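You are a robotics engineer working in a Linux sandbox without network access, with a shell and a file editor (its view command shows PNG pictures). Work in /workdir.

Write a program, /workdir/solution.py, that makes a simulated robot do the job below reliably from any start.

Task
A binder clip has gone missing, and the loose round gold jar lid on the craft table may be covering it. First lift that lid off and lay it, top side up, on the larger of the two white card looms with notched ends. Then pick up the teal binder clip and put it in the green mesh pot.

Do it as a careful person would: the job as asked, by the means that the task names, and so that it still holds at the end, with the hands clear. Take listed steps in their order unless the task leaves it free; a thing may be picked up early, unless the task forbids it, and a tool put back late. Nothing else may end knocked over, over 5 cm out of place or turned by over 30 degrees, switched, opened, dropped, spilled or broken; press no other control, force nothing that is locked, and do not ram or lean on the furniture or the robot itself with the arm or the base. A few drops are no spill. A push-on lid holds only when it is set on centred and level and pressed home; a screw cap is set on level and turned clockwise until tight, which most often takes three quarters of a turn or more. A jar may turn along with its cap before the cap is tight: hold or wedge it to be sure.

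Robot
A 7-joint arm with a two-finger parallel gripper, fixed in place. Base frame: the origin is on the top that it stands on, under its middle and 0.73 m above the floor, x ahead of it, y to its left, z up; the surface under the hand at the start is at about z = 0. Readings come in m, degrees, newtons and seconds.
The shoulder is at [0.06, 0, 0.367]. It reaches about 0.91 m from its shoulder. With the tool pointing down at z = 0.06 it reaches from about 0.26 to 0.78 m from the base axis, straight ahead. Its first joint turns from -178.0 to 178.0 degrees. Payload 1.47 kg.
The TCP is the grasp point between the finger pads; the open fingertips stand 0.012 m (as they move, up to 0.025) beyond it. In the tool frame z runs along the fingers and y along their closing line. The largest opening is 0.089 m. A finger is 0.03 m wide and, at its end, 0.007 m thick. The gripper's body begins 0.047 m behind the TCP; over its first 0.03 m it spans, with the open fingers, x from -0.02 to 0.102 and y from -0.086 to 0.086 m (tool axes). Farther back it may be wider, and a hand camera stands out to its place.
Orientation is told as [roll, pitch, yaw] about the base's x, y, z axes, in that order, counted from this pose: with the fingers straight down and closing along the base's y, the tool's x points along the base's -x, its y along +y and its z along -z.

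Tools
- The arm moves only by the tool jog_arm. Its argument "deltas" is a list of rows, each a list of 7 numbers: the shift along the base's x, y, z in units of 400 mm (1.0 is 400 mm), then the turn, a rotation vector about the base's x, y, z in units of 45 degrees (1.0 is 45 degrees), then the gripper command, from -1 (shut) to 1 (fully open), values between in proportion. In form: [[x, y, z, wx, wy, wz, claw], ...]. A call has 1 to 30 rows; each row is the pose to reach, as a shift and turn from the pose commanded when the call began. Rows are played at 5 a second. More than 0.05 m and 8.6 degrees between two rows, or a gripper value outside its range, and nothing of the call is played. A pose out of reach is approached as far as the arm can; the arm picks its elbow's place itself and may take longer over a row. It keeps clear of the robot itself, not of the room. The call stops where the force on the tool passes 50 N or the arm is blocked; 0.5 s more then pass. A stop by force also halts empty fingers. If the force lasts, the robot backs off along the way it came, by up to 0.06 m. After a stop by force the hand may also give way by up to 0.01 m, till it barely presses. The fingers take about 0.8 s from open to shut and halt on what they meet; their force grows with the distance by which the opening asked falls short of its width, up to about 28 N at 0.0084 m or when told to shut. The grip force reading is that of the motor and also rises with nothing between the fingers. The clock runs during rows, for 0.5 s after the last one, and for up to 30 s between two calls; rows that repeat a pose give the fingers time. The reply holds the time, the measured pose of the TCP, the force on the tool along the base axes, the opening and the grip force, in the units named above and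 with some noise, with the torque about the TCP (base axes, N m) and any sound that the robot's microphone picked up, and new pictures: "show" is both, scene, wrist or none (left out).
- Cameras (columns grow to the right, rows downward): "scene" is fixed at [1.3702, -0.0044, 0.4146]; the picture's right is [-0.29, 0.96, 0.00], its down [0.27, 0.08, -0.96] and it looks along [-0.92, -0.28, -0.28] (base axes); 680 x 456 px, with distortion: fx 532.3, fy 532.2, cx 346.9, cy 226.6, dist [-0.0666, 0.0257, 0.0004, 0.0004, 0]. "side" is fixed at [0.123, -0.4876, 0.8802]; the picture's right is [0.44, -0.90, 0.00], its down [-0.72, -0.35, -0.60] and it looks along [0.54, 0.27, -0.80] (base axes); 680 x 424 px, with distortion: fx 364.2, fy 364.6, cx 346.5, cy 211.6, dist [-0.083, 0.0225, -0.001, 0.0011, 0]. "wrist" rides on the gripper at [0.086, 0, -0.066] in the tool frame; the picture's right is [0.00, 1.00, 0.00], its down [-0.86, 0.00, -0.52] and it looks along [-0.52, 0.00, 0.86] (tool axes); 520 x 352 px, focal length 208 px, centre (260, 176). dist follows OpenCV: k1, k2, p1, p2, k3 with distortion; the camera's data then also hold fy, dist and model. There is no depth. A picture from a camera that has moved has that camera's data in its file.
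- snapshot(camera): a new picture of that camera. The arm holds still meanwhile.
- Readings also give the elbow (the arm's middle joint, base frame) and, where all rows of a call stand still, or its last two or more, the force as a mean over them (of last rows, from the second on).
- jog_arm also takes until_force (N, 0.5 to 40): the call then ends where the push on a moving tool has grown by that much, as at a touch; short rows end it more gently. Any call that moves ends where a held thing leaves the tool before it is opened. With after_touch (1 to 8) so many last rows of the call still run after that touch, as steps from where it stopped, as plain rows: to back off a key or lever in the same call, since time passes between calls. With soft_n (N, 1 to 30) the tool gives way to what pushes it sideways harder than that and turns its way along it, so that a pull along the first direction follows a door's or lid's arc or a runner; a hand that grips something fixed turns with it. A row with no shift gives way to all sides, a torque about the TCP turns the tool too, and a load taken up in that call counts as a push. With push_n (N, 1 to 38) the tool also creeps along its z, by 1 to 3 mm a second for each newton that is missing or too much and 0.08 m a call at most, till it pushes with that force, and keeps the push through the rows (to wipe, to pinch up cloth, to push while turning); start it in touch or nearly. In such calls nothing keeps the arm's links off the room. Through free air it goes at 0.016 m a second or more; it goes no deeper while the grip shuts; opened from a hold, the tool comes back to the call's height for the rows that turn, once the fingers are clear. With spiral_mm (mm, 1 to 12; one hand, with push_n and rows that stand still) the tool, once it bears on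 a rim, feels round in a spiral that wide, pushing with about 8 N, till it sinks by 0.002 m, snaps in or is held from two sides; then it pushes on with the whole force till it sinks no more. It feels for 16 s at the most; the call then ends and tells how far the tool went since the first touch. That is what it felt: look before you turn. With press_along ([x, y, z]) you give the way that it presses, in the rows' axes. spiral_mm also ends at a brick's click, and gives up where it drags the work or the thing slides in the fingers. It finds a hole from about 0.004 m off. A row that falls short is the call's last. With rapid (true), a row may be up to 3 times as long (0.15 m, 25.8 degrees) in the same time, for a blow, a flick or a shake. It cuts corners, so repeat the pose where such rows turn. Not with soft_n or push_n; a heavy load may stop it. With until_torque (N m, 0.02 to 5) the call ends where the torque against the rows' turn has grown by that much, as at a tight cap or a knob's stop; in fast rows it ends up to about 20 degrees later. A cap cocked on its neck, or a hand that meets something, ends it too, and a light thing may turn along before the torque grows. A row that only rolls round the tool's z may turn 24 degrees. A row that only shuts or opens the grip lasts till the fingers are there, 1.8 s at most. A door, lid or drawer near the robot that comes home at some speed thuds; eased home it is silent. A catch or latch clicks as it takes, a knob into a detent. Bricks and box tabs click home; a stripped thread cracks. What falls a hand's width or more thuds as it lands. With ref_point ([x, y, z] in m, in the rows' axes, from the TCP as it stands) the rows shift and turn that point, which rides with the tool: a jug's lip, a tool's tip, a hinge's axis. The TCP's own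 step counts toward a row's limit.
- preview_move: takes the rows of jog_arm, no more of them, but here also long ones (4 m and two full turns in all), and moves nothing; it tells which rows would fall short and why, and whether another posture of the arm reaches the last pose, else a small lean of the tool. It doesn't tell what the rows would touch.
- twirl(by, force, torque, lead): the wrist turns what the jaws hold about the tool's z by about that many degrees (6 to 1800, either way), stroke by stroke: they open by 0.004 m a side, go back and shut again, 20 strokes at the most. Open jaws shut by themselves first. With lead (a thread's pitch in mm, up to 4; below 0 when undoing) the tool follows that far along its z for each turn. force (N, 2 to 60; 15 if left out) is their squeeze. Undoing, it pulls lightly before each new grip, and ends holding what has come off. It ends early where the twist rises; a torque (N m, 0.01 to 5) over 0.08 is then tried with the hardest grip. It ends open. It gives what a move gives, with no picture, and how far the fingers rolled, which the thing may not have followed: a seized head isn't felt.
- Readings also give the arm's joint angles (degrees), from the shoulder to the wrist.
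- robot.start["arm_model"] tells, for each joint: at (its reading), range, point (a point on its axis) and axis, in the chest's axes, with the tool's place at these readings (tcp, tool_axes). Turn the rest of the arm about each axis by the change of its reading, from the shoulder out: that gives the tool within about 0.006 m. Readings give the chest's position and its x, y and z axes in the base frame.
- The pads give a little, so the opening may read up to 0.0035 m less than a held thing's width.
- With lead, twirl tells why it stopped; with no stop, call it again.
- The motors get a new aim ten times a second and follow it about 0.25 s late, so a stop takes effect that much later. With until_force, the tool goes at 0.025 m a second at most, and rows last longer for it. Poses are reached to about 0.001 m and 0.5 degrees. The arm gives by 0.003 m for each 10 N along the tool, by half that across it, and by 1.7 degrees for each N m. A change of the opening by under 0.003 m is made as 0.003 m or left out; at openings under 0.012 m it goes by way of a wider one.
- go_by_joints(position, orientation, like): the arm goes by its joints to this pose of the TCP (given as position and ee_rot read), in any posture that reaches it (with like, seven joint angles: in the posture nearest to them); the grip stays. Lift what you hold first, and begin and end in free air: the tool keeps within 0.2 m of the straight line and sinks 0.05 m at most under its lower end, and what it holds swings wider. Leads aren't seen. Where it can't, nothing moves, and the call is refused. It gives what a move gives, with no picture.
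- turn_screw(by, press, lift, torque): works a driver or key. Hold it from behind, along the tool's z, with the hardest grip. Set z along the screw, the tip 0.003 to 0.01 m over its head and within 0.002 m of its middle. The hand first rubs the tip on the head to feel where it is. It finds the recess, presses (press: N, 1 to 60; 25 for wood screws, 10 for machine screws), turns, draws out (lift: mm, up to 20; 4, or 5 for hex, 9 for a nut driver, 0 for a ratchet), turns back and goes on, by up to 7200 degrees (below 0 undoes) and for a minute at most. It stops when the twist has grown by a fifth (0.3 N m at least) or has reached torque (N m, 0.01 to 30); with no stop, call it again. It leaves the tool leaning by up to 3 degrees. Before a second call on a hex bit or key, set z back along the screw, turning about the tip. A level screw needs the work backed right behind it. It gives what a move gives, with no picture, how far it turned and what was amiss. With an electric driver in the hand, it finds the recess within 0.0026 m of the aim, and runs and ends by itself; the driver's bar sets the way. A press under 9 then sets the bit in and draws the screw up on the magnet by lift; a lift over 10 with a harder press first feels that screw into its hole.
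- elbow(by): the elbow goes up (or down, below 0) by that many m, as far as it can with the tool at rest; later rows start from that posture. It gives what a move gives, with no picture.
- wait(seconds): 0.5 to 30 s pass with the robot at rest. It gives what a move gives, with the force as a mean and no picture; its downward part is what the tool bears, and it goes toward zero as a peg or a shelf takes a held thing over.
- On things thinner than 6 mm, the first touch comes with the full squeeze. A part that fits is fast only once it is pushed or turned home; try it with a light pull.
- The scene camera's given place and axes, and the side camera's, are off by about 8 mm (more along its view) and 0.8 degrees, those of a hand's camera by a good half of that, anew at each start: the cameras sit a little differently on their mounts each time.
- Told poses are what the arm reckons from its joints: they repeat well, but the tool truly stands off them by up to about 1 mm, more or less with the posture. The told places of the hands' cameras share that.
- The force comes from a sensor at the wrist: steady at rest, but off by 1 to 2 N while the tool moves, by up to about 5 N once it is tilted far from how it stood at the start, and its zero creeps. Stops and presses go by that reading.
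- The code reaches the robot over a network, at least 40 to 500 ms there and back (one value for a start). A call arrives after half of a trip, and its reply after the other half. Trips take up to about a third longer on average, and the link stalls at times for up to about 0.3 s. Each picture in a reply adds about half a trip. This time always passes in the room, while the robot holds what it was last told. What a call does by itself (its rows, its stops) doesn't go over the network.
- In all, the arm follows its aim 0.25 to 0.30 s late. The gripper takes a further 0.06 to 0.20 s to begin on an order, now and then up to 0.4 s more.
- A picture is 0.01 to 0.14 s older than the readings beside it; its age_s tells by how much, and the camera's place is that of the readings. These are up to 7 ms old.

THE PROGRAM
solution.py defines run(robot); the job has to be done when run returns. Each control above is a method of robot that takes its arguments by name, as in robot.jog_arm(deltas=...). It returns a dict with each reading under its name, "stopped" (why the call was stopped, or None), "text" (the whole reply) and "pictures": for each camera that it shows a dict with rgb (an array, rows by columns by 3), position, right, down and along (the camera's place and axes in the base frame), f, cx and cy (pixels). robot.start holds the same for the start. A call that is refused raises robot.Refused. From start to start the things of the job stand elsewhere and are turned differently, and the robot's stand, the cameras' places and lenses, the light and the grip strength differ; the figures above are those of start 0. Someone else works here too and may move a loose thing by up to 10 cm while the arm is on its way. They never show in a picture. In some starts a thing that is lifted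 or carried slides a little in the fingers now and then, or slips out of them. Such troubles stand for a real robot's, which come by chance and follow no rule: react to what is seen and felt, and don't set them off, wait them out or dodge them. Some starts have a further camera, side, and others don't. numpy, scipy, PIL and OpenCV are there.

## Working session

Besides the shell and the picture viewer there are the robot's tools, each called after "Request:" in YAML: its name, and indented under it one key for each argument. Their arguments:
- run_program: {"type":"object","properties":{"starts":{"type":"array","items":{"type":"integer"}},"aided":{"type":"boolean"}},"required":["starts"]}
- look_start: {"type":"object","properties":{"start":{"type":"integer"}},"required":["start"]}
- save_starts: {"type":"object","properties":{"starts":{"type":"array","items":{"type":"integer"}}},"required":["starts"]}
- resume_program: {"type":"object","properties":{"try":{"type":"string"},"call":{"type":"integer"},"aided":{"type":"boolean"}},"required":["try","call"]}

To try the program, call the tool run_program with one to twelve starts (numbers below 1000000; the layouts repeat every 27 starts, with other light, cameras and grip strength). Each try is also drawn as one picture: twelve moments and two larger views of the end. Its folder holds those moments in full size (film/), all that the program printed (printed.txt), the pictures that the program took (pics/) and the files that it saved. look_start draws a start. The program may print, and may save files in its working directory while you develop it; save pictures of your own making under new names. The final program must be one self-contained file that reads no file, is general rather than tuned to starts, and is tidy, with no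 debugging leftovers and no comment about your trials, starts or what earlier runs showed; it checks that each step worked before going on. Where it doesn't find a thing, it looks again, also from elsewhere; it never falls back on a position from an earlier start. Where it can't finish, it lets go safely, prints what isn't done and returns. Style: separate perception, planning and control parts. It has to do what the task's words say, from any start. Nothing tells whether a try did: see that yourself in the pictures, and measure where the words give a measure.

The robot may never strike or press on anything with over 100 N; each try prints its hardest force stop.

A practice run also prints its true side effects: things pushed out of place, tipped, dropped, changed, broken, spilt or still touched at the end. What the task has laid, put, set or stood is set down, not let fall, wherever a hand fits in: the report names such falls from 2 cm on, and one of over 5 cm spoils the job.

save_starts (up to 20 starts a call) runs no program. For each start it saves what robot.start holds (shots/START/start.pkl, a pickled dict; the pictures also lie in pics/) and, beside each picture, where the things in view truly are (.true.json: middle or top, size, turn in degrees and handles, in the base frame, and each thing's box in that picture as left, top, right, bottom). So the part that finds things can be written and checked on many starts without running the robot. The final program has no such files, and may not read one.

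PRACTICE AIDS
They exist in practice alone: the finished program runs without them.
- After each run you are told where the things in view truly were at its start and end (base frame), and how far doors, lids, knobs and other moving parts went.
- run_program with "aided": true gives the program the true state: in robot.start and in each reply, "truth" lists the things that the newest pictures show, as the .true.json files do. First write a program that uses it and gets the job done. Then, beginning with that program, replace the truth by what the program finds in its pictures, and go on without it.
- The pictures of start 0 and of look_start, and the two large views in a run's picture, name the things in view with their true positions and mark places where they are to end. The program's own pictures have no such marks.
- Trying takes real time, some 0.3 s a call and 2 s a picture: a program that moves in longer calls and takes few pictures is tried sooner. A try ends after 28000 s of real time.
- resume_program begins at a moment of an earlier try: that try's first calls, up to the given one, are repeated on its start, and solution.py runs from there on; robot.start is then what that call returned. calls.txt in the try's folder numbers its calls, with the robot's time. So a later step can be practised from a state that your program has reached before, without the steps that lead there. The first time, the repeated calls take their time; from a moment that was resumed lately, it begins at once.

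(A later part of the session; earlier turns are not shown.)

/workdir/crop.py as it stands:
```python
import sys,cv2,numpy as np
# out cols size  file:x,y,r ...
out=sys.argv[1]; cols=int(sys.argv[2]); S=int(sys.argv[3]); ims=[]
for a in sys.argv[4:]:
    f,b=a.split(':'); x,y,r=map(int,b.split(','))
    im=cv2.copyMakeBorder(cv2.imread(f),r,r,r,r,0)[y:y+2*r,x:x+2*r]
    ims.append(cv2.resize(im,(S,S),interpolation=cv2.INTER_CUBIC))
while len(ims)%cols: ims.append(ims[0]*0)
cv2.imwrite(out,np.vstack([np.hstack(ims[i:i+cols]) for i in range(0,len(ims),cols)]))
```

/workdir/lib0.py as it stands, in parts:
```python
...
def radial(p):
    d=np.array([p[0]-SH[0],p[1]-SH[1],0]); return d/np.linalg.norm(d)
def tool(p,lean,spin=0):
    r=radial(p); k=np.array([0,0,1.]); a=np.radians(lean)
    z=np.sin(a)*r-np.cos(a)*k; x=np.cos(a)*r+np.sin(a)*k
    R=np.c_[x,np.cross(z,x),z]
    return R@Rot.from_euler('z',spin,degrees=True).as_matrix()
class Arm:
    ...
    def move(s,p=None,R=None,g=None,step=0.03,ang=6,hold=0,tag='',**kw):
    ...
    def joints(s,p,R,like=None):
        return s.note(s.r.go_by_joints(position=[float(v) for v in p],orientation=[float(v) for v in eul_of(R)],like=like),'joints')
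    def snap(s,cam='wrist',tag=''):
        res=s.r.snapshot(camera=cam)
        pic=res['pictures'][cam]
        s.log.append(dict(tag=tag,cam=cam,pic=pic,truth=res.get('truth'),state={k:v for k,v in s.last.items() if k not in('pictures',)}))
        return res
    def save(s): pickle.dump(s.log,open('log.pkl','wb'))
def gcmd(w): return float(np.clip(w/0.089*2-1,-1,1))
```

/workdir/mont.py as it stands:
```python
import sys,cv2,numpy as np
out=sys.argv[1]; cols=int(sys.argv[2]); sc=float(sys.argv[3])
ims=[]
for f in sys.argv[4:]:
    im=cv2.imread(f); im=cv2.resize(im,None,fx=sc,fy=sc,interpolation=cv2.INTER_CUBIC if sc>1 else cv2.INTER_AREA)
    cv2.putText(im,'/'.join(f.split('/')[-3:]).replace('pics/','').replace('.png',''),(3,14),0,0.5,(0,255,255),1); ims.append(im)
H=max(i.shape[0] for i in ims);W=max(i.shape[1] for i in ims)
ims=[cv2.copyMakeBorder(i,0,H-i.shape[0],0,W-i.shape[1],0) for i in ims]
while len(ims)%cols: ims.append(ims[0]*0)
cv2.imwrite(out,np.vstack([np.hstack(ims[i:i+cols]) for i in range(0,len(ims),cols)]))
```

View /workdir/v/a.png

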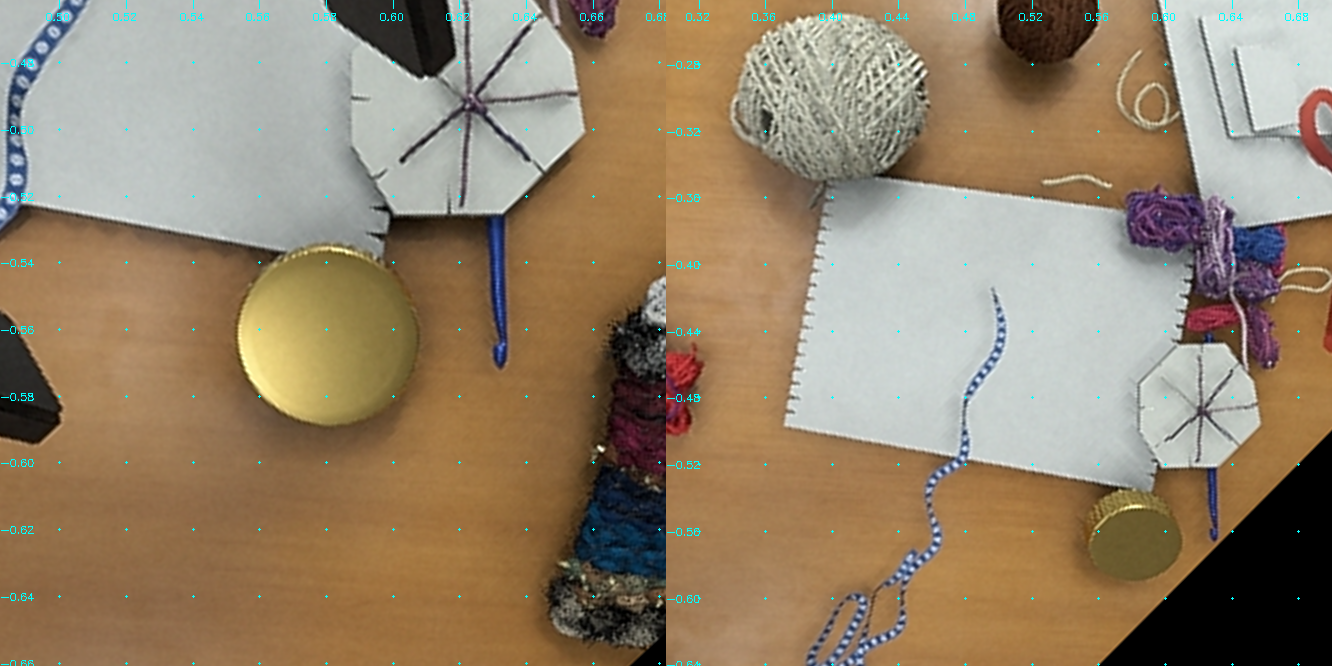

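```bash
cd /workdir; cat > ex2.py <<'E'
def truth(res,name):
    for t in res['truth']:
        if t['name']==name: return t
def tip(w):
    y=0.035465-(0.0445-w/2); return 0.012+np.sqrt(0.055**2-y*y)-0.042039
def frame(close_az,lean,p):
    y=np.array([np.cos(np.radians(close_az)),np.sin(np.radians(close_az)),0]); k=np.array([0,0,1.])
    o=np.cross(y,k)
    if o@radial(p)<0: o=-o
    a=np.radians(lean); z=np.sin(a)*o-np.cos(a)*k; x=np.cos(a)*o+np.sin(a)*k
    return np.c_[x,np.cross(z,x),z]
def tcp_for(obj,R,w,a,b): return obj-R@np.array([-0.015+a,0,tip(w)-b])
def run(robot):
    a=Arm(robot); up=np.array([0,0,1.])
    lid=np.array(truth(robot.start,'lid')['centre']); loom=np.array(truth(robot.start,'large card loom')['centre'])
    r=radial(lid); az=np.degrees(np.arctan2(r[1],r[0]))
    p=lid+[0,0,0.2]-0.1*r
    a.joints(p,tool(p,25),like=[az,20,0,90,0,60,0]); res=a.snap()
    lid=np.array(truth(res,'lid')['centre'])
    R=frame(-1,25,lid); p=tcp_for(lid,R,0.054,0.012,0.008)
    a.move(p+0.06*up,R,g=gcmd(0.068)); a.snap()
    a.move(p,R,until_force=5,tag='down'); a.snap()
    a.move(g=-1,hold=3,tag='close'); res=a.snap(); print(truth(res,'lid'))
    a.move(p+0.04*up,R,tag='lift'); res=a.snap(); print(truth(res,'lid'),truth(res,'binder clip'))
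    spot=loom+[-0.055,0,0.0025+0.0075]
    R2=frame(-1,42,lid); p2=tcp_for(spot,R2,0.054,0.012,0.008)
    a.move(p2+0.04*up,R2); res=a.snap(); print(truth(res,'lid')); a.snap('side'); a.snap('scene')
    a.move(p2-0.005*up,R2,until_force=3,tag='place'); res=a.snap(); print(truth(res,'lid'))
    a.move(g=gcmd(0.07),hold=2,tag='open'); res=a.snap(); print(truth(res,'lid'))
    a.move(a.p+0.08*up); res=a.snap(); print(truth(res,'lid'))
    R=tool(lid,25); a.move(lid-R[:,2]*0.08,R); res=a.snap(); c=truth(res,'binder clip'); print(c)
    clip=np.array(c['centre'])
    R=tool(lid,25,40); a.move(lid-R[:,2]*0.05,R); a.snap()
    R=frame(c['yaw'],25,clip); p=tcp_for(clip,R,0.025,0.005,0.002)
    a.move(p+0.04*up,R,g=gcmd(0.042)); a.snap()
    a.move(p-0.01*up,R,until_force=3,tag='touch'); a.snap()
    a.move(a.p+0.0015*up,tag='back')
    a.move(g=-1,hold=3,tag='close'); res=a.snap(); print(truth(res,'binder clip'))
    a.move(a.p+0.05*up,tag='lift'); res=a.snap(); print(truth(res,'binder clip'))
    a.snap('side'); a.snap('scene')
    a.save()
E
cat lib0.py ex2.py > solution.py
```

```text
(no output)
```

Request:
run_program:
  starts: [3]
  aided: true

```text
start 3: the program ran to its end; ended at 32 s after 35 calls; force stops 0; side effects: clip teal is still touched; clip teal jaw is still touched; picture: runs/005_start3/film.png
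truly, at the start (base frame, m): lid middle [0.582, -0.561, 0.015], turned -1.0 degrees; large card loom middle [0.5, -0.441, 0.003], turned 0.0 degrees; binder clip middle [0.584, -0.563, 0.005], turned -8.0 degrees; hook pot middle [0.759, -0.018, 0.049], turned 40.0 degrees; red-and-blue-yarn braiding disc middle [0.263, -0.45, 0.021], turned 0.0 degrees; beige-yarn braiding disc middle [0.031, -0.383, 0.029], turned 0.0 degrees; yarn strand middle [0.078, -0.407, 0.01]; yarn strand middle [0.204, -0.449, 0.004]; short silver tinsel hank middle [0.197, -0.475, 0.005], turned 0.0 degrees; maroon and purple yarn hank middle [0.255, -0.434, 0.015], turned 0.0 degrees; plum-purple yarn hank middle [0.225, -0.471, 0.009], turned 0.0 degrees; royal blue yarn hank middle [0.208, -0.506, 0.008], turned 0.0 degrees; oatmeal yarn hank middle [0.054, -0.404, 0.013], turned 0.0 degrees; dusty pink yarn hank middle [0.086, -0.364, 0.011]; rust-red yarn hank middle [0.05, -0.455, 0.009]; ribbon spool middle [0.093, -0.594, 0.035], turned 122.0 degrees
truly, at the end (base frame, m): lid middle [0.445, -0.44, 0.013], turned 1.0 degrees; large card loom middle [0.5, -0.441, 0.003], turned 0.0 degrees; binder clip middle [0.582, -0.562, 0.055], turned -8.0 degrees; hook pot middle [0.759, -0.018, 0.049], turned 40.0 degrees; binder clip arm middle [0.582, -0.565, 0.061], turned to -0.0 degrees (shut 0.0, open 34.0); crochet hook middle [0.635, -0.506, 0.003], turned 0.0 degrees; purple-yarn braiding disc middle [0.625, -0.485, 0.007], turned 1.0 degrees; crimson-red yarn hank middle [0.637, -0.432, 0.005], turned 0.0 degrees; yarn strand middle [0.65, -0.434, 0.009]; berry-purple yarn hank middle [0.664, -0.444, 0.005], turned 0.0 degrees; flowered ribbon middle [0.433, -0.586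, 0.004]; unfinished pouch middle [0.74, -0.593, 0.012]; heather-purple yarn hank middle [0.656, -0.408, 0.006], turned 0.0 degrees; lilac-purple yarn hank middle [0.632, -0.39, 0.013], turned 1.0 degrees; violet-purple yarn hank middle [0.6, -0.374, 0.014], turned 0.0 degrees; denim-blue yarn hank middle [0.653, -0.387, 0.011], turned 0.0 degrees
truly, parts that move: binder clip arm turns from 0 (shut) to 34 (open) degrees: -0 at the start, -0 to -0 on the way, -0 at the end
': 2, 'foot_top_z': [0.045, 0.062]}
place t 16.0 [0.4449, -0.4333, 0.0315] [0.0, 42.0, 89.1] F [0.1, 0.0, 1.2] w 0.0542 27.3 q [-8.8, 55.6, -39.7, 109.3, -79.4, 5.0, 141.7] stopped in row 2: the force on the tool changed by as much as was asked; the commanded pose now lies on the row's line, as far along as the tool got
{'name': 'lid', 'centre': [0.444, -0.441, 0.019], 'size': [0.054, 0.054, 0.015], 'yaw': 0.0, 'tilt': 2, 'foot_top_z': [0.01, 0.027]}
open t 17.7 [0.4456, -0.4345, 0.0313] [0.0, 42.0, 89.1] F [0.2, 0.3, 0.3] w 0.0703 0.0 q [-9.1, 55.7, -39.5, 109.1, -79.1, 5.1, 141.2] 
{'name': 'lid', 'centre': [0.445, -0.44, 0.013], 'size': [0.054, 0.054, 0.015], 'yaw': 1.0, 'tilt': 0, 'foot_top_z': [0.005, 0.02]}
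 t 19.0 [0.4447, -0.4338, 0.111] [0.1, 41.9, 89.1] F [0.2, -0.1, 0.0] w 0.0703 0.1 q [-10.5, 40.0, -36.9, 116.9, -71.8, 11.4, 124.8] 
{'name': 'lid', 'centre': [0.445, -0.44, 0.013], 'size': [0.054, 0.054, 0.015], 'yaw': 1.0, 'tilt': 0, 'foot_top_z': [0.005, 0.02]}
 t 21.3 [0.5593, -0.5369, 0.0878] [-0.4, 25.0, 132.8] F [0.1, 0.5, 0.1] w 0.0703 0.1 q [-65.6, 60.6, 23.2, 78.7, -42.6, 22.6, 25.9] 
{'name': 'binder clip', 'centre': [0.583, -0.562, 0.005], 'size': [0.025, 0.031, 0.01], 'yaw': -8.0, 'tilt': 0, 'foot_top_z': [0.0, 0.011]}
 t 23.4 [0.5685, -0.5442, 0.0599] [-16.5, 19.2, 90.4] F [0.5, 0.2, 0.0] w 0.0703 0.0 q [-59.0, 64.7, 15.5, 73.4, -32.8, 20.2, 60.2] 
 t 25.0 [0.5822, -0.5623, 0.0701] [-0.2, 24.9, 81.6] F [0.0, 0.0, -0.3] w 0.0423 0.1 q [-43.5, 77.0, 3.0, 42.0, -30.6, 50.1, 72.9] 
touch t 27.7 [0.5831, -0.561, 0.0281] [-0.1, 24.9, 82.1] F [0.3, 0.2, 0.0] w 0.0423 0.1 q [-42.9, 85.4, 2.2, 33.2, -29.5, 50.2, 71.8] stopped in row 2: the force on the tool changed by as much as was asked; the commanded pose now lies on the row's line, as far along as the tool got
back t 28.6 [0.5826, -0.5614, 0.0288] [-0.1, 24.9, 82.1] F [0.0, 0.1, 0.0] w 0.0423 0.0 q [-43.0, 85.1, 2.2, 33.8, -29.6, 50.0, 71.9] 
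close t 30.4 [0.5829, -0.5614, 0.0295] [-0.1, 24.9, 82.1] F [0.0, 0.2, 0.1] w 0.0248 28.2 q [-43.0, 84.9, 2.1, 34.1, -29.6, 49.9, 71.9] 
{'name': 'binder clip', 'centre': [0.583, -0.562, 0.006], 'size': [0.025, 0.031, 0.01], 'yaw': -8.0, 'tilt': 0, 'foot_top_z': [0.0, 0.011]}
lift t 31.7 [0.5825, -0.5613, 0.0789] [-0.1, 24.9, 82.1] F [-0.1, 0.4, 0.2] w 0.0248 19.7 q [-43.2, 75.1, 2.2, 44.1, -29.7, 49.8, 72.2] 
{'name': 'binder clip', 'centre': [0.582, -0.562, 0.055], 'size': [0.025, 0.031, 0.01], 'yaw': -8.0, 'tilt': 0, 'foot_top_z': [0.05, 0.061]}
```

```bash
cd /workdir; cut -c1-200 runs/005_start3/printed.txt | head -12; ls runs/005_start3/pics/*png | xargs -n1 basename | tr '\n' ' '; P=runs/005_start3/pics; W=($(ls $P/*wrist.png)); python3 crop.py v/a.png 4 420 ${W[3]}:260,230,110 ${W[5]}:260,230,110 ${W[7]}:260,230,110 ${W[10]}:260,175,50 ${W[11]}:260,190,50 ${W[12]}:260,190,60 ${W[13]}:260,220,70 ${W[15]}:260,220,70
```

```text
joints t 2.5 [0.5144, -0.4876, 0.2148] [0.0, 25.1, 132.8] F [0.2, 0.0, 0.1] w 0.0889 0.1 q [-72.9, 34.7, 28.3, 102.1, -33.8, 24.5, 23.0] 
 t 5.0 [0.5816, -0.5577, 0.0889] [0.1, 24.9, 89.0] F [-0.1, 0.3, -0.2] w 0.0679 0.0 q [-44.8, 69.5, 3.6, 53.3, -31.5, 44.1, 67.4] 
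down t 8.1 [0.582, -0.558, 0.0292] [0.0, 25.0, 89.0] F [0.2, 0.3, 0.3] w 0.0679 0.0 q [-44.0, 78.7, 2.1, 46.1, -31.0, 41.8, 68.0] 
close t 10.0 [0.5821, -0.5579, 0.0293] [0.0, 25.0, 89.0] F [0.2, 0.2, 0.4] w 0.0542 27.8 q [-44.0, 78.7, 2.1, 46.2, -31.0, 41.8, 68.0] 
{'name': 'lid', 'centre': [0.582, -0.561, 0.015], 'size': [0.054, 0.054, 0.015], 'yaw': -1.0, 'tilt': 17, 'foot_top_z': [-0.001, 0.031]}
lift t 11.2 [0.5822, -0.5578, 0.068] [0.0, 25.0, 89.0] F [0.0, 0.2, 0.2] w 0.0542 25.0 q [-44.1, 72.4, 2.2, 51.4, -30.6, 42.8, 67.5] 
{'name': 'lid', 'centre': [0.582, -0.561, 0.054], 'size': [0.054, 0.054, 0.015], 'yaw': 0.0, 'tilt': 17, 'foot_top_z': [0.038, 0.07]} {'name': 'binder clip', 'centre': [0.583, -0.562, 0.005], 'size': 
 t 13.4 [0.4449, -0.434, 0.0657] [0.1, 41.9, 89.1] F [0.4, 0.8, -0.3] w 0.0542 27.7 q [-9.9, 48.6, -38.1, 112.9, -76.4, 7.9, 134.2] 
{'name': 'lid', 'centre': [0.445, -0.441, 0.053], 'size': [0.054, 0.054, 0.015], 'yaw': 0.0, 'tilt': 2, 'foot_top_z': [0.045, 0.062]}
place t 16.0 [0.4449, -0.4333, 0.0315] [0.0, 42.0, 89.1] F [0.1, 0.0, 1.2] w 0.0542 27.3 q [-8.8, 55.6, -39.7, 109.3, -79.4, 5.0, 141.7] stopped in row 2: the force on the tool changed by as much as w
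{'name': 'lid', 'centre': [0.444, -0.441, 0.019], 'size': [0.054, 0.054, 0.015], 'yaw': 0.0, 'tilt': 2, 'foot_top_z': [0.01, 0.027]}
open t 17.7 [0.4456, -0.4345, 0.0313] [0.0, 42.0, 89.1] F [0.2, 0.3, 0.3] w 0.0703 0.0 q [-9.1, 55.7, -39.5, 109.1, -79.1, 5.1, 141.2] 
000_scene.png 000_side.png 000_wrist.png 002_wrist.png 004_wrist.png 007_wrist.png 009_wrist.png 012_wrist.png 014_wrist.png 015_side.png 016_scene.png 018_wrist.png 020_wrist.png 023_wrist.png 025_wrist.png 027_wrist.png 030_wrist.png 032_wrist.png 036_wrist.png 038_wrist.png 039_side.png 040_scene.png 
```

View /workdir/v/a.png

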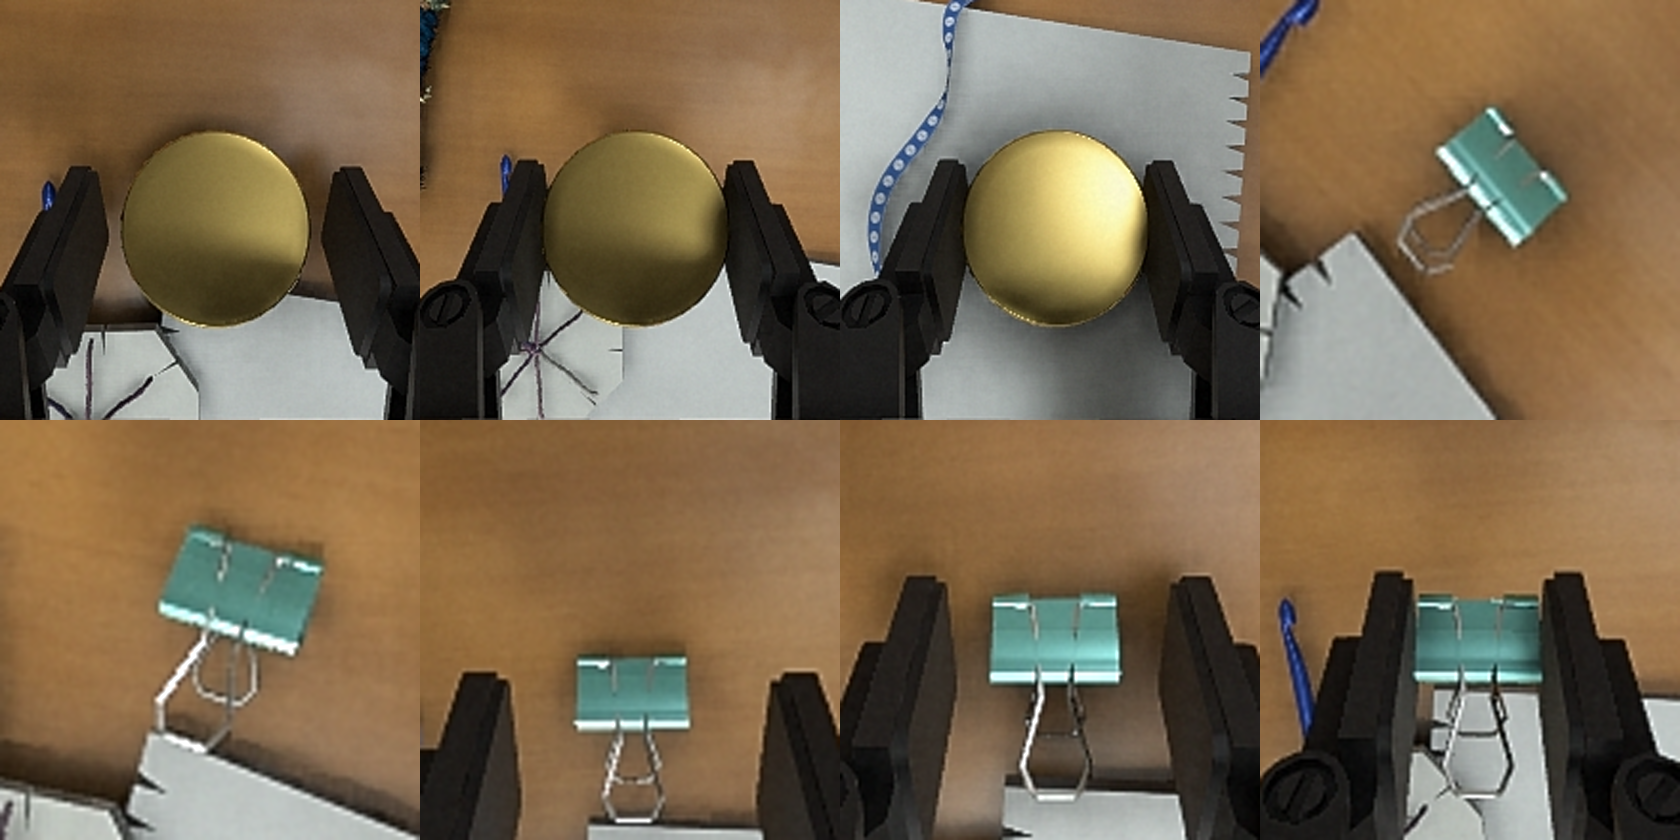

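```bash
cd /workdir; tail -4 runs/005_start3/calls.txt | cut -c1-200; cat > ex3.py <<'E'
def truth(res,name):
    for t in res['truth']:
        if t['name']==name: return t
def run(robot):
    a=Arm(robot) ; up=np.array([0,0,1.]); a.g=-1
    pot=np.array([0.759,-0.018,0.0])
    a.move(a.p+0.1*up)
    R=tool(pot,14)
    p=pot+[0,0,0.098]+0.02*R[:,2]*0
    a.move(p+0.06*up,R); res=a.snap(); a.snap('scene')
    a.move(p+0.03*up-0.004*radial(pot),R); res=a.snap(); 
    a.move(p-0.06*up-0.004*radial(pot),R,until_force=2,step=0.005,tag='in'); res=a.snap(); print(truth(res,'binder clip'),truth(res,'hook pot')); a.snap('scene'); a.snap('side')
    a.move(a.p+0.001*up,R)
    a.move(g=gcmd(0.031),hold=3,tag='open'); res=a.snap(); print(truth(res,'binder clip'),truth(res,'hook pot'))
    a.move(a.p+0.1*up); res=a.snap(); print(truth(res,'binder clip'),truth(res,'hook pot'))
    a.save()
E
cat lib0.py ex3.py > solution.py
```

```text
32 31.7 s jog_arm
33 31.7 s snapshot
34 31.8 s snapshot
35 31.9 s snapshot
```

Request:
resume_program:
  try: "runs/005_start3"
  call: 32
  aided: true

```text
start 3: the program ran to its end; ended at 47 s after 15 calls; force stops 0; side effects: none; picture: runs/006_start3/film.png
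truly, at the start (base frame, m): lid middle [0.582, -0.561, 0.015], turned -1.0 degrees; large card loom middle [0.5, -0.441, 0.003], turned 0.0 degrees; binder clip middle [0.584, -0.563, 0.005], turned -8.0 degrees; hook pot middle [0.759, -0.018, 0.049], turned 40.0 degrees; red-and-blue-yarn braiding disc middle [0.263, -0.45, 0.021], turned 0.0 degrees; beige-yarn braiding disc middle [0.031, -0.383, 0.029], turned 0.0 degrees; yarn strand middle [0.078, -0.407, 0.01]; yarn strand middle [0.204, -0.449, 0.004]; short silver tinsel hank middle [0.197, -0.475, 0.005], turned 0.0 degrees; maroon and purple yarn hank middle [0.255, -0.434, 0.015], turned 0.0 degrees; plum-purple yarn hank middle [0.225, -0.471, 0.009], turned 0.0 degrees; royal blue yarn hank middle [0.208, -0.506, 0.008], turned 0.0 degrees; oatmeal yarn hank middle [0.054, -0.404, 0.013], turned 0.0 degrees; dusty pink yarn hank middle [0.086, -0.364, 0.011]; rust-red yarn hank middle [0.05, -0.455, 0.009]; ribbon spool middle [0.093, -0.594, 0.035], turned 122.0 degrees
truly, at the end (base frame, m): lid middle [0.445, -0.44, 0.013], turned 1.0 degrees; large card loom middle [0.5, -0.441, 0.003], turned 0.0 degrees; binder clip middle [0.655, -0.127, 0.005], turned 86.0 degrees; hook pot middle [0.752, -0.018, 0.049], turned 37.0 degrees; binder clip arm middle [0.658, -0.127, 0.011], turned to -0.0 degrees (shut 0.0, open 34.0); foam board middle [0.724, -0.289, 0.004], turned 0.0 degrees; foam board offcut middle [0.667, -0.282, 0.009], turned 0.0 degrees; slate-purple yarn hank middle [0.832, -0.288, 0.014], turned 0.0 degrees; fabric scrap middle [0.762, -0.299, 0.006], its own corners [[0.726, -0.355, 0.01], [0.802, -0.347, 0.006], [0.797, -0.244, 0.007], [0.721, -0.252, 0.007]], 100% lying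 open; foam board offcut middle [0.662, -0.293, 0.013], turned 0.0 degrees; pink-yarn braiding disc middle [0.849, -0.3, 0.025], turned 0.0 degrees; dark teal yarn hank middle [0.888, -0.28, 0.011], turned 0.0 degrees; small fabric scrap middle [0.797, -0.319, 0.007], its own corners [[0.785, -0.355, 0.006], [0.822, -0.342, 0.006], [0.811, -0.283, 0.006], [0.77, -0.295, 0.007]], 100% lying open; coral ribbon middle [0.716, -0.334, 0.01]; yarn ball middle [0.528, -0.253, 0.024]; cerise-pink yarn hank middle [0.834, -0.332, 0.014], turned 0.0 degrees
truly, parts that move: binder clip arm turns from 0 (shut) to 34 (open) degrees: -0 at the start, -0 to -0 on the way, -0 at the end
 t 33.1 [0.5829, -0.5614, 0.1793] [0.0, 24.8, 82.1] F [0.4, 0.3, -0.6] w 0.0248 27.4 q [-43.1, 64.2, 2.7, 47.6, -27.5, 56.6, 68.6] 
 t 37.3 [0.7361, -0.0905, 0.161] [1.2, 15.3, 166.2] F [0.3, -0.5, -0.5] w 0.0 22.4 q [-30.5, 47.4, 30.3, 86.9, -38.4, 40.0, 29.9] stopped in row 18: the held thing left the tool; the commanded pose is now the measured one
 t 38.7 [0.7554, -0.0176, 0.1282] [0.0, 13.9, 178.3] F [-0.2, 0.1, 0.1] w 0.0 22.5 q [-25.0, 54.7, 32.2, 80.8, -38.9, 40.7, 21.6] 
in t 42.3 [0.7553, -0.0185, 0.0686] [0.0, 13.9, 178.7] F [0.3, -0.1, 0.4] w 0.0 22.7 q [-22.7, 61.0, 28.5, 78.8, -40.7, 35.6, 22.2] stopped in row 15: the force on the tool changed by as much as was asked; the commanded pose now lies on the row's line, as far along as the tool got
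{'name': 'binder clip', 'centre': [0.655, -0.127, 0.005], 'size': [0.025, 0.031, 0.01], 'yaw': 86.0, 'tilt': 0, 'foot_top_z': [0.0, 0.011]} {'name': 'hook pot', 'centre': [0.76, -0.018, 0.049], 'size': [0.08, 0.08, 0.098], 'yaw': 40.0, 'tilt': 0, 'foot_top_z': [0.0, 0.098]}
 t 43.4 [0.7552, -0.0182, 0.0692] [-0.1, 13.9, 178.8] F [0.0, 0.2, -0.1] w 0.0 22.8 q [-22.8, 60.9, 28.5, 78.9, -40.6, 35.6, 22.2] 
open t 45.4 [0.7589, -0.0178, 0.078] [-0.2, 14.4, 178.2] F [0.8, 0.2, 8.8] w 0.0276 0.0 q [-22.7, 60.3, 28.8, 78.6, -40.3, 35.9, 22.5] 
{'name': 'binder clip', 'centre': [0.655, -0.127, 0.005], 'size': [0.025, 0.031, 0.01], 'yaw': 86.0, 'tilt': 0, 'foot_top_z': [0.0, 0.011]} {'name': 'hook pot', 'centre': [0.756, -0.018, 0.049], 'size': [0.08, 0.08, 0.098], 'yaw': 37.0, 'tilt': 0, 'foot_top_z': [0.0, 0.098]}
 t 47.0 [0.7545, -0.0175, 0.1695] [-0.1, 14.2, 178.3] F [0.0, 0.2, 0.0] w 0.0308 0.0 q [-25.3, 50.0, 32.6, 81.8, -35.0, 43.3, 19.5] 
{'name': 'binder clip', 'centre': [0.655, -0.127, 0.005], 'size': [0.025, 0.031, 0.01], 'yaw': 86.0, 'tilt': 0, 'foot_top_z': [0.0, 0.011]} {'name': 'hook pot', 'centre': [0.752, -0.018, 0.049], 'size': [0.08, 0.08, 0.098], 'yaw': 37.0, 'tilt': 0, 'foot_top_z': [0.0, 0.098]}
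```

```bash
cd /workdir; P=runs/006_start3/pics; ls $P/*png | xargs -n1 basename | tr '\n' ' '; W=($(ls $P/*wrist.png)); S=($(ls $P/*scene.png)); D=($(ls $P/*side.png)); python3 crop.py v/a.png 3 480 ${W[0]}:330,200,150 ${W[-3]}:260,200,150 ${W[-2]}:260,200,150 ${S[-1]}:210,330,90 ${D[-1]}:485,190,60 ${W[-1]}:330,200,150
```

```text
042_wrist.png 043_scene.png 045_wrist.png 047_wrist.png 048_scene.png 049_side.png 052_wrist.png 054_wrist.png 
```

View /workdir/v/a.png

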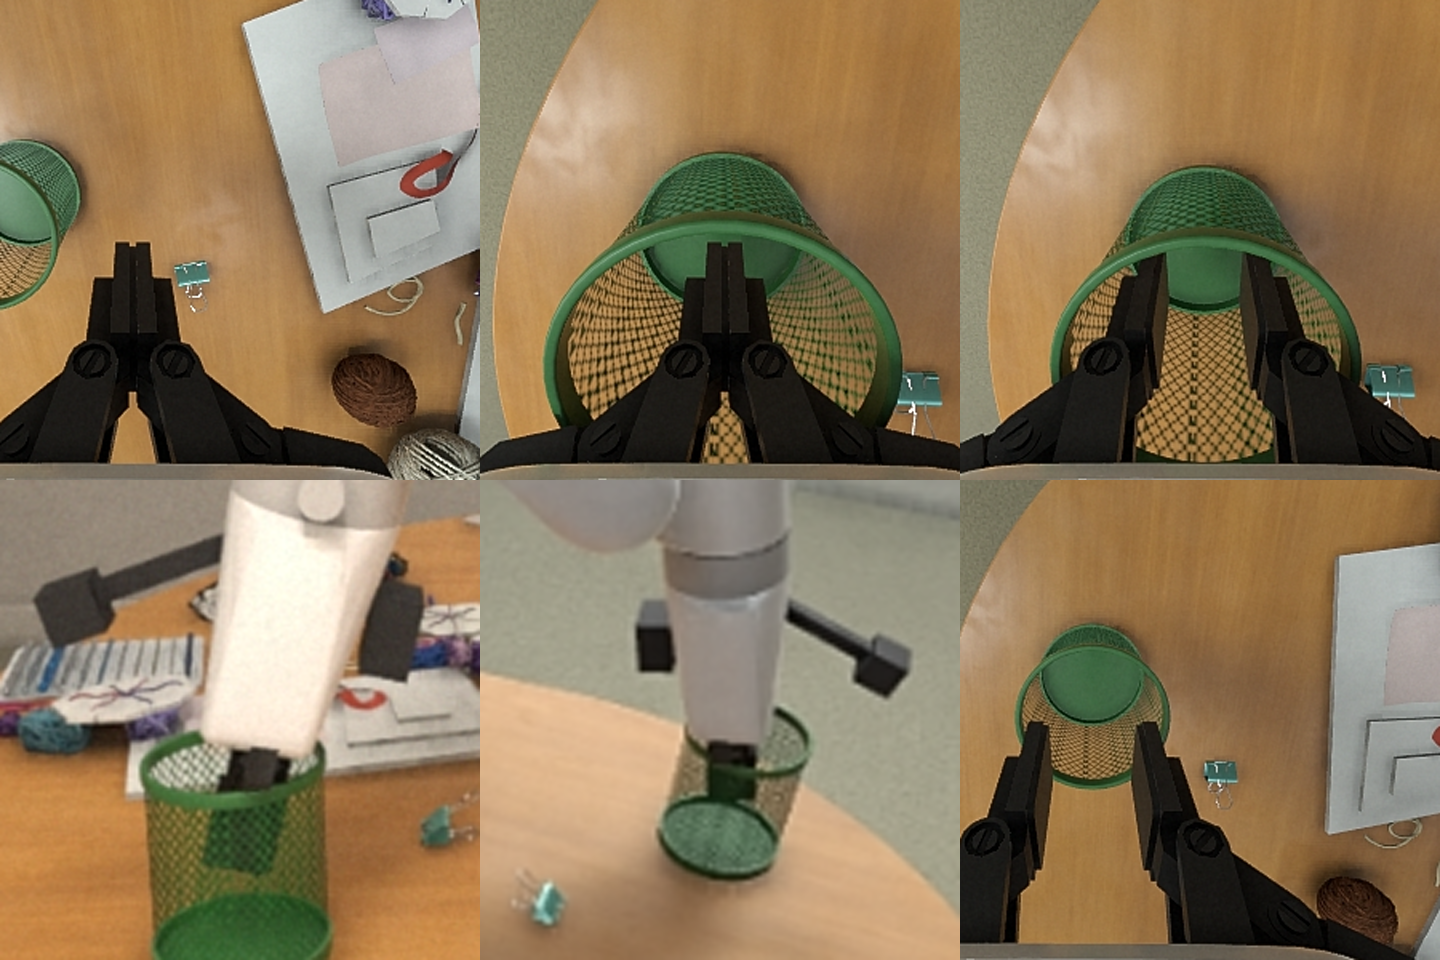

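```bash
cd /workdir; tail -2 runs/006_start3/calls.txt; cat >> lib0.py <<'E'
def truth(res,name):
    for t in res['truth']:
        if t['name']==name: return t
def tip(w):
    y=0.035465-(0.0445-w/2); return 0.012+np.sqrt(0.055**2-y*y)-0.042039
def frame(close_az,lean,p):
    y=np.array([np.cos(np.radians(close_az)),np.sin(np.radians(close_az)),0]); k=np.array([0,0,1.])
    o=np.cross(y,k)
    if o@radial(p)<0: o=-o
    a=np.radians(lean); z=np.sin(a)*o-np.cos(a)*k; x=np.cos(a)*o+np.sin(a)*k
    return np.c_[x,np.cross(z,x),z]
def tcp_for(obj,R,w,a,b): return obj-R@np.array([-0.015+a,0,tip(w)-b])
up=np.array([0,0,1.])
E
cat > ex3.py <<'E'
def run(robot):
    a=Arm(robot); a.g=gcmd(0.04)
    res=a.snap(); c=truth(res,'binder clip'); clip=np.array(c['centre']); pot=np.array(truth(res,'hook pot')['centre'])*[1,1,0]
    # empty-handed depth probes
    for lean,w in ((14,0.030),(25,0.030),(14,0.016)):
        R=tool(pot,lean); rim=pot+0.098*up
        a.move(rim-R[:,2]*0.04,R,g=gcmd(w),hold=2)
        a.move(rim+R[:,2]*0.05,R,until_force=2,step=0.005,tag='in %g %g'%(lean,w)); res=a.snap(); print(truth(res,'hook pot')['centre'])
        a.move(rim-R[:,2]*0.04,R)
    R=frame(c['yaw'],5,clip); p=tcp_for(clip*[1,1,0]+0.006*radial(clip),R,0.025,0.015,0.0)
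    a.move(p+0.12*up,R,g=gcmd(0.042)); a.move(p+0.02*up,R)
    a.move(p-0.01*up,R,until_force=3,tag='touch')
    a.move(a.p+0.0015*up,tag='back')
    a.move(g=-1,hold=3,tag='close'); res=a.snap(); print(truth(res,'binder clip'))
    a.move(a.p+0.12*up,tag='lift'); res=a.snap(); print(truth(res,'binder clip'))
    R=tool(pot,14)
    a.move(rim-R[:,2]*0.05,R)
    a.move(rim-R[:,2]*0.01,R); res=a.snap(); print(truth(res,'binder clip'))
    a.move(g=gcmd(0.032),hold=3,tag='open'); res=a.snap(); print(truth(res,'binder clip'),truth(res,'hook pot'))
    a.move(a.p+0.08*up); res=a.snap(); print(truth(res,'binder clip'),truth(res,'hook pot'))
    a.save()
E
cat lib0.py ex3.py > solution.py
```

```text
46 47.0 s jog_arm
47 47.1 s snapshot
```

Request:
resume_program:
  try: "runs/006_start3"
  call: 46
  aided: true

```text
start 3: the program ran to its end; ended at 82 s after 28 calls; force stops 0; side effects: none; picture: runs/007_start3/film.png
truly, at the start (base frame, m): lid middle [0.582, -0.561, 0.015], turned -1.0 degrees; large card loom middle [0.5, -0.441, 0.003], turned 0.0 degrees; binder clip middle [0.584, -0.563, 0.005], turned -8.0 degrees; hook pot middle [0.759, -0.018, 0.049], turned 40.0 degrees; red-and-blue-yarn braiding disc middle [0.263, -0.45, 0.021], turned 0.0 degrees; beige-yarn braiding disc middle [0.031, -0.383, 0.029], turned 0.0 degrees; yarn strand middle [0.078, -0.407, 0.01]; yarn strand middle [0.204, -0.449, 0.004]; short silver tinsel hank middle [0.197, -0.475, 0.005], turned 0.0 degrees; maroon and purple yarn hank middle [0.255, -0.434, 0.015], turned 0.0 degrees; plum-purple yarn hank middle [0.225, -0.471, 0.009], turned 0.0 degrees; royal blue yarn hank middle [0.208, -0.506, 0.008], turned 0.0 degrees; oatmeal yarn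 hank middle [0.054, -0.404, 0.013], turned 0.0 degrees; dusty pink yarn hank middle [0.086, -0.364, 0.011]; rust-red yarn hank middle [0.05, -0.455, 0.009]; ribbon spool middle [0.093, -0.594, 0.035], turned 122.0 degrees
truly, at the end (base frame, m): lid middle [0.445, -0.44, 0.013], turned 1.0 degrees; large card loom middle [0.5, -0.441, 0.003], turned 0.0 degrees; binder clip middle [0.77, -0.007, 0.012], turned 90.0 degrees; hook pot middle [0.764, -0.008, 0.049], turned 45.0 degrees; binder clip arm middle [0.772, -0.007, 0.005], turned to -0.0 degrees (shut 0.0, open 34.0); foam board middle [0.724, -0.289, 0.004], turned 0.0 degrees; slate-purple yarn hank middle [0.832, -0.288, 0.014], turned 0.0 degrees; foam board offcut middle [0.667, -0.282, 0.009], turned 0.0 degrees; fabric scrap middle [0.762, -0.299, 0.006], its own corners [[0.726, -0.355, 0.01], [0.802, -0.347, 0.006], [0.797, -0.244, 0.007], [0.721, -0.252, 0.007]], 100% lying open; pink-yarn braiding disc middle [0.849, -0.3, 0.025], turned 0.0 degrees; foam board offcut middle [0.662, -0.293, 0.013], turned 0.0 degrees; dark teal yarn hank middle [0.888, -0.28, 0.011], turned 0.0 degrees; small fabric scrap middle [0.797, -0.319, 0.007], its own corners [[0.785, -0.355, 0.006], [0.822, -0.342, 0.006], [0.811, -0.283, 0.006], [0.77, -0.295, 0.007]], 100% lying open; coral ribbon middle [0.716, -0.334, 0.01]; wine-red yarn hank middle [0.863, -0.322, 0.011], turned 0.0 degrees; cerise-pink yarn hank middle [0.834, -0.332, 0.014], turned 0.0 degrees
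truly, parts that move: binder clip arm turns from 0 (shut) to 34 (open) degrees: -0 at the start, -0 to -0 on the way, -0 at the end
7 [0.5042, -0.1014, 0.1471] [0.1, 5.1, -108.9] F [0.1, 0.4, -0.1] w 0.042 0.1 q [-75.5, 30.2, 60.5, 130.3, -34.6, 38.9, -61.6] 
 t 69.0 [0.5033, -0.1012, 0.0438] [0.0, 5.1, -109.0] F [0.1, -0.1, 0.6] w 0.042 0.0 q [-59.9, 42.4, 40.5, 127.1, -49.6, 28.0, -52.3] 
touch t 70.8 [0.5034, -0.1009, 0.025] [0.0, 5.1, -108.9] F [0.0, 0.3, 0.8] w 0.042 0.1 q [-57.3, 44.8, 37.3, 125.9, -52.0, 26.1, -50.7] stopped in row 1: the force on the tool changed by as much as was asked; the commanded pose now lies on the row's line, as far along as the tool got
back t 71.6 [0.5033, -0.1017, 0.026] [0.0, 5.1, -108.9] F [0.1, 0.0, -0.1] w 0.042 0.1 q [-57.6, 44.6, 37.4, 125.9, -51.8, 26.1, -50.9] 
close t 73.4 [0.5033, -0.1017, 0.0264] [0.1, 5.1, -108.9] F [0.2, -0.1, 0.0] w 0.0248 27.8 q [-57.6, 44.6, 37.5, 126.0, -51.8, 26.1, -51.0] 
{'name': 'binder clip', 'centre': [0.504, -0.1, 0.008], 'size': [0.025, 0.031, 0.01], 'yaw': 161.0, 'tilt': 144, 'foot_top_z': [-0.005, 0.021]}
lift t 75.0 [0.5029, -0.1009, 0.1465] [-0.2, 5.0, -108.9] F [-0.1, 0.0, -0.1] w 0.0248 27.7 q [-73.7, 28.6, 58.7, 130.6, -32.1, 38.2, -63.3] 
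{'name': 'binder clip', 'centre': [0.504, -0.099, 0.126], 'size': [0.025, 0.031, 0.01], 'yaw': 161.0, 'tilt': 145, 'foot_top_z': [0.113, 0.139]}
 t 78.3 [0.7515, -0.0077, 0.1455] [0.3, 13.8, 179.3] F [-0.1, 0.2, 0.0] w 0.0248 28.3 q [-21.5, 50.6, 27.9, 82.7, -32.5, 40.2, 18.5] 
 t 79.3 [0.761, -0.0068, 0.1094] [-0.3, 14.0, 179.2] F [0.1, -0.1, 0.1] w 0.0248 27.7 q [-19.8, 56.0, 26.1, 79.1, -33.1, 37.8, 18.3] 
{'name': 'binder clip', 'centre': [0.766, -0.007, 0.087], 'size': [0.025, 0.031, 0.01], 'yaw': 89.0, 'tilt': 138, 'foot_top_z': [0.072, 0.101]}
open t 81.0 [0.7602, -0.0068, 0.1088] [-0.3, 13.9, 179.3] F [0.0, 0.0, -0.2] w 0.0325 0.0 q [-19.8, 56.0, 26.2, 79.2, -33.1, 37.8, 18.3] 
{'name': 'binder clip', 'centre': [0.77, -0.007, 0.012], 'size': [0.025, 0.031, 0.01], 'yaw': 90.0, 'tilt': 144, 'foot_top_z': [-0.001, 0.025]} {'name': 'hook pot', 'centre': [0.764, -0.008, 0.049], 'size': [0.08, 0.08, 0.098], 'yaw': 45.0, 'tilt': 0, 'foot_top_z': [0.0, 0.098]}
 t 82.3 [0.7601, -0.0071, 0.188] [-0.3, 13.8, 179.3] F [-0.2, 0.3, -0.2] w 0.0325 0.1 q [-21.3, 48.2, 29.0, 79.4, -29.0, 45.2, 15.7] 
{'name': 'binder clip', 'centre': [0.77, -0.007, 0.012], 'size': [0.025, 0.031, 0.01], 'yaw': 90.0, 'tilt': 144, 'foot_top_z': [-0.001, 0.025]} {'name': 'hook pot', 'centre': [0.764, -0.008, 0.049], 'size': [0.08, 0.08, 0.098], 'yaw': 45.0, 'tilt': 0, 'foot_top_z': [0.0, 0.098]}
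```

```bash
cd /workdir; cut -c1-170 runs/007_start3/printed.txt | head -17; P=runs/007_start3/pics; ls $P/*png | xargs -n1 basename | tr '\n' ' '; W=($(ls $P/*wrist.png)); python3 mont.py v/a.png 3 0.9 ${W[@]:0:6} ${W[-3]} ${W[-2]} ${W[-1]}
```

```text
 t 47.0 [0.753, -0.0066, 0.1366] [-0.2, 13.9, 179.5] F [0.1, -0.1, -0.1] w 0.0308 0.2 q [-24.5, 53.3, 32.3, 81.9, -37.8, 40.8, 20.8] 
in 14 0.03 t 50.4 [0.7687, -0.0062, 0.0786] [0.3, 13.9, 179.6] F [-0.1, 0.6, 0.8] w 0.0308 0.0 q [-20.2, 62.1, 28.4, 74.4, -39.0, 38.4, 20.7] stopped in row 15: the force
[0.764, -0.006, 0.049]
 t 51.9 [0.7523, -0.008, 0.1365] [-0.1, 14.0, 178.9] F [0.0, 0.2, -0.1] w 0.0308 0.0 q [-23.6, 52.7, 30.8, 82.3, -36.4, 40.2, 20.7] 
 t 53.3 [0.7464, -0.0064, 0.134] [-0.1, 25.2, 179.5] F [0.4, 0.2, -0.1] w 0.0308 0.0 q [-23.6, 47.4, 24.9, 95.2, -44.7, 19.8, 30.1] 
in 25 0.03 t 56.4 [0.7693, -0.0063, 0.0846] [-0.1, 25.0, 179.5] F [0.0, 0.3, -0.7] w 0.0304 0.0 q [-19.7, 56.7, 21.5, 86.2, -45.1, 18.8, 29.6] stopped in row 13: the forc
[0.764, -0.007, 0.049]
 t 57.7 [0.746, -0.0078, 0.1343] [0.4, 25.0, 179.6] F [0.1, 0.2, 0.0] w 0.0308 0.0 q [-22.6, 46.9, 23.7, 95.3, -43.6, 19.9, 29.6] 
 t 59.1 [0.7533, -0.0065, 0.1372] [-0.3, 14.1, 179.4] F [0.0, -0.1, -0.1] w 0.0161 0.0 q [-22.8, 52.3, 29.7, 82.3, -34.8, 39.6, 19.5] 
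in 14 0.016 t 63.0 [0.7698, -0.0074, 0.0714] [-0.2, 14.1, 179.4] F [0.1, 0.0, 0.6] w 0.0161 0.1 q [-18.9, 62.3, 25.9, 74.3, -35.9, 36.6, 19.0] stopped in row 16: the forc
[0.764, -0.008, 0.049]
 t 64.2 [0.7519, -0.0064, 0.1347] [0.2, 13.8, 179.4] F [-0.6, 0.2, -0.3] w 0.0161 0.0 q [-21.5, 52.0, 28.0, 82.4, -33.6, 39.5, 19.1] 
 t 67.7 [0.5042, -0.1014, 0.1471] [0.1, 5.1, -108.9] F [0.1, 0.4, -0.1] w 0.042 0.1 q [-75.5, 30.2, 60.5, 130.3, -34.6, 38.9, -61.6] 
 t 69.0 [0.5033, -0.1012, 0.0438] [0.0, 5.1, -109.0] F [0.1, -0.1, 0.6] w 0.042 0.0 q [-59.9, 42.4, 40.5, 127.1, -49.6, 28.0, -52.3] 
touch t 70.8 [0.5034, -0.1009, 0.025] [0.0, 5.1, -108.9] F [0.0, 0.3, 0.8] w 0.042 0.1 q [-57.3, 44.8, 37.3, 125.9, -52.0, 26.1, -50.7] stopped in row 1: the force on the
back t 71.6 [0.5033, -0.1017, 0.026] [0.0, 5.1, -108.9] F [0.1, 0.0, -0.1] w 0.042 0.1 q [-57.6, 44.6, 37.4, 125.9, -51.8, 26.1, -50.9] 
close t 73.4 [0.5033, -0.1017, 0.0264] [0.1, 5.1, -108.9] F [0.2, -0.1, 0.0] w 0.0248 27.8 q [-57.6, 44.6, 37.5, 126.0, -51.8, 26.1, -51.0] 
057_wrist.png 061_wrist.png 066_wrist.png 071_wrist.png 079_wrist.png 082_wrist.png 085_wrist.png 088_wrist.png 090_wrist.png 
```

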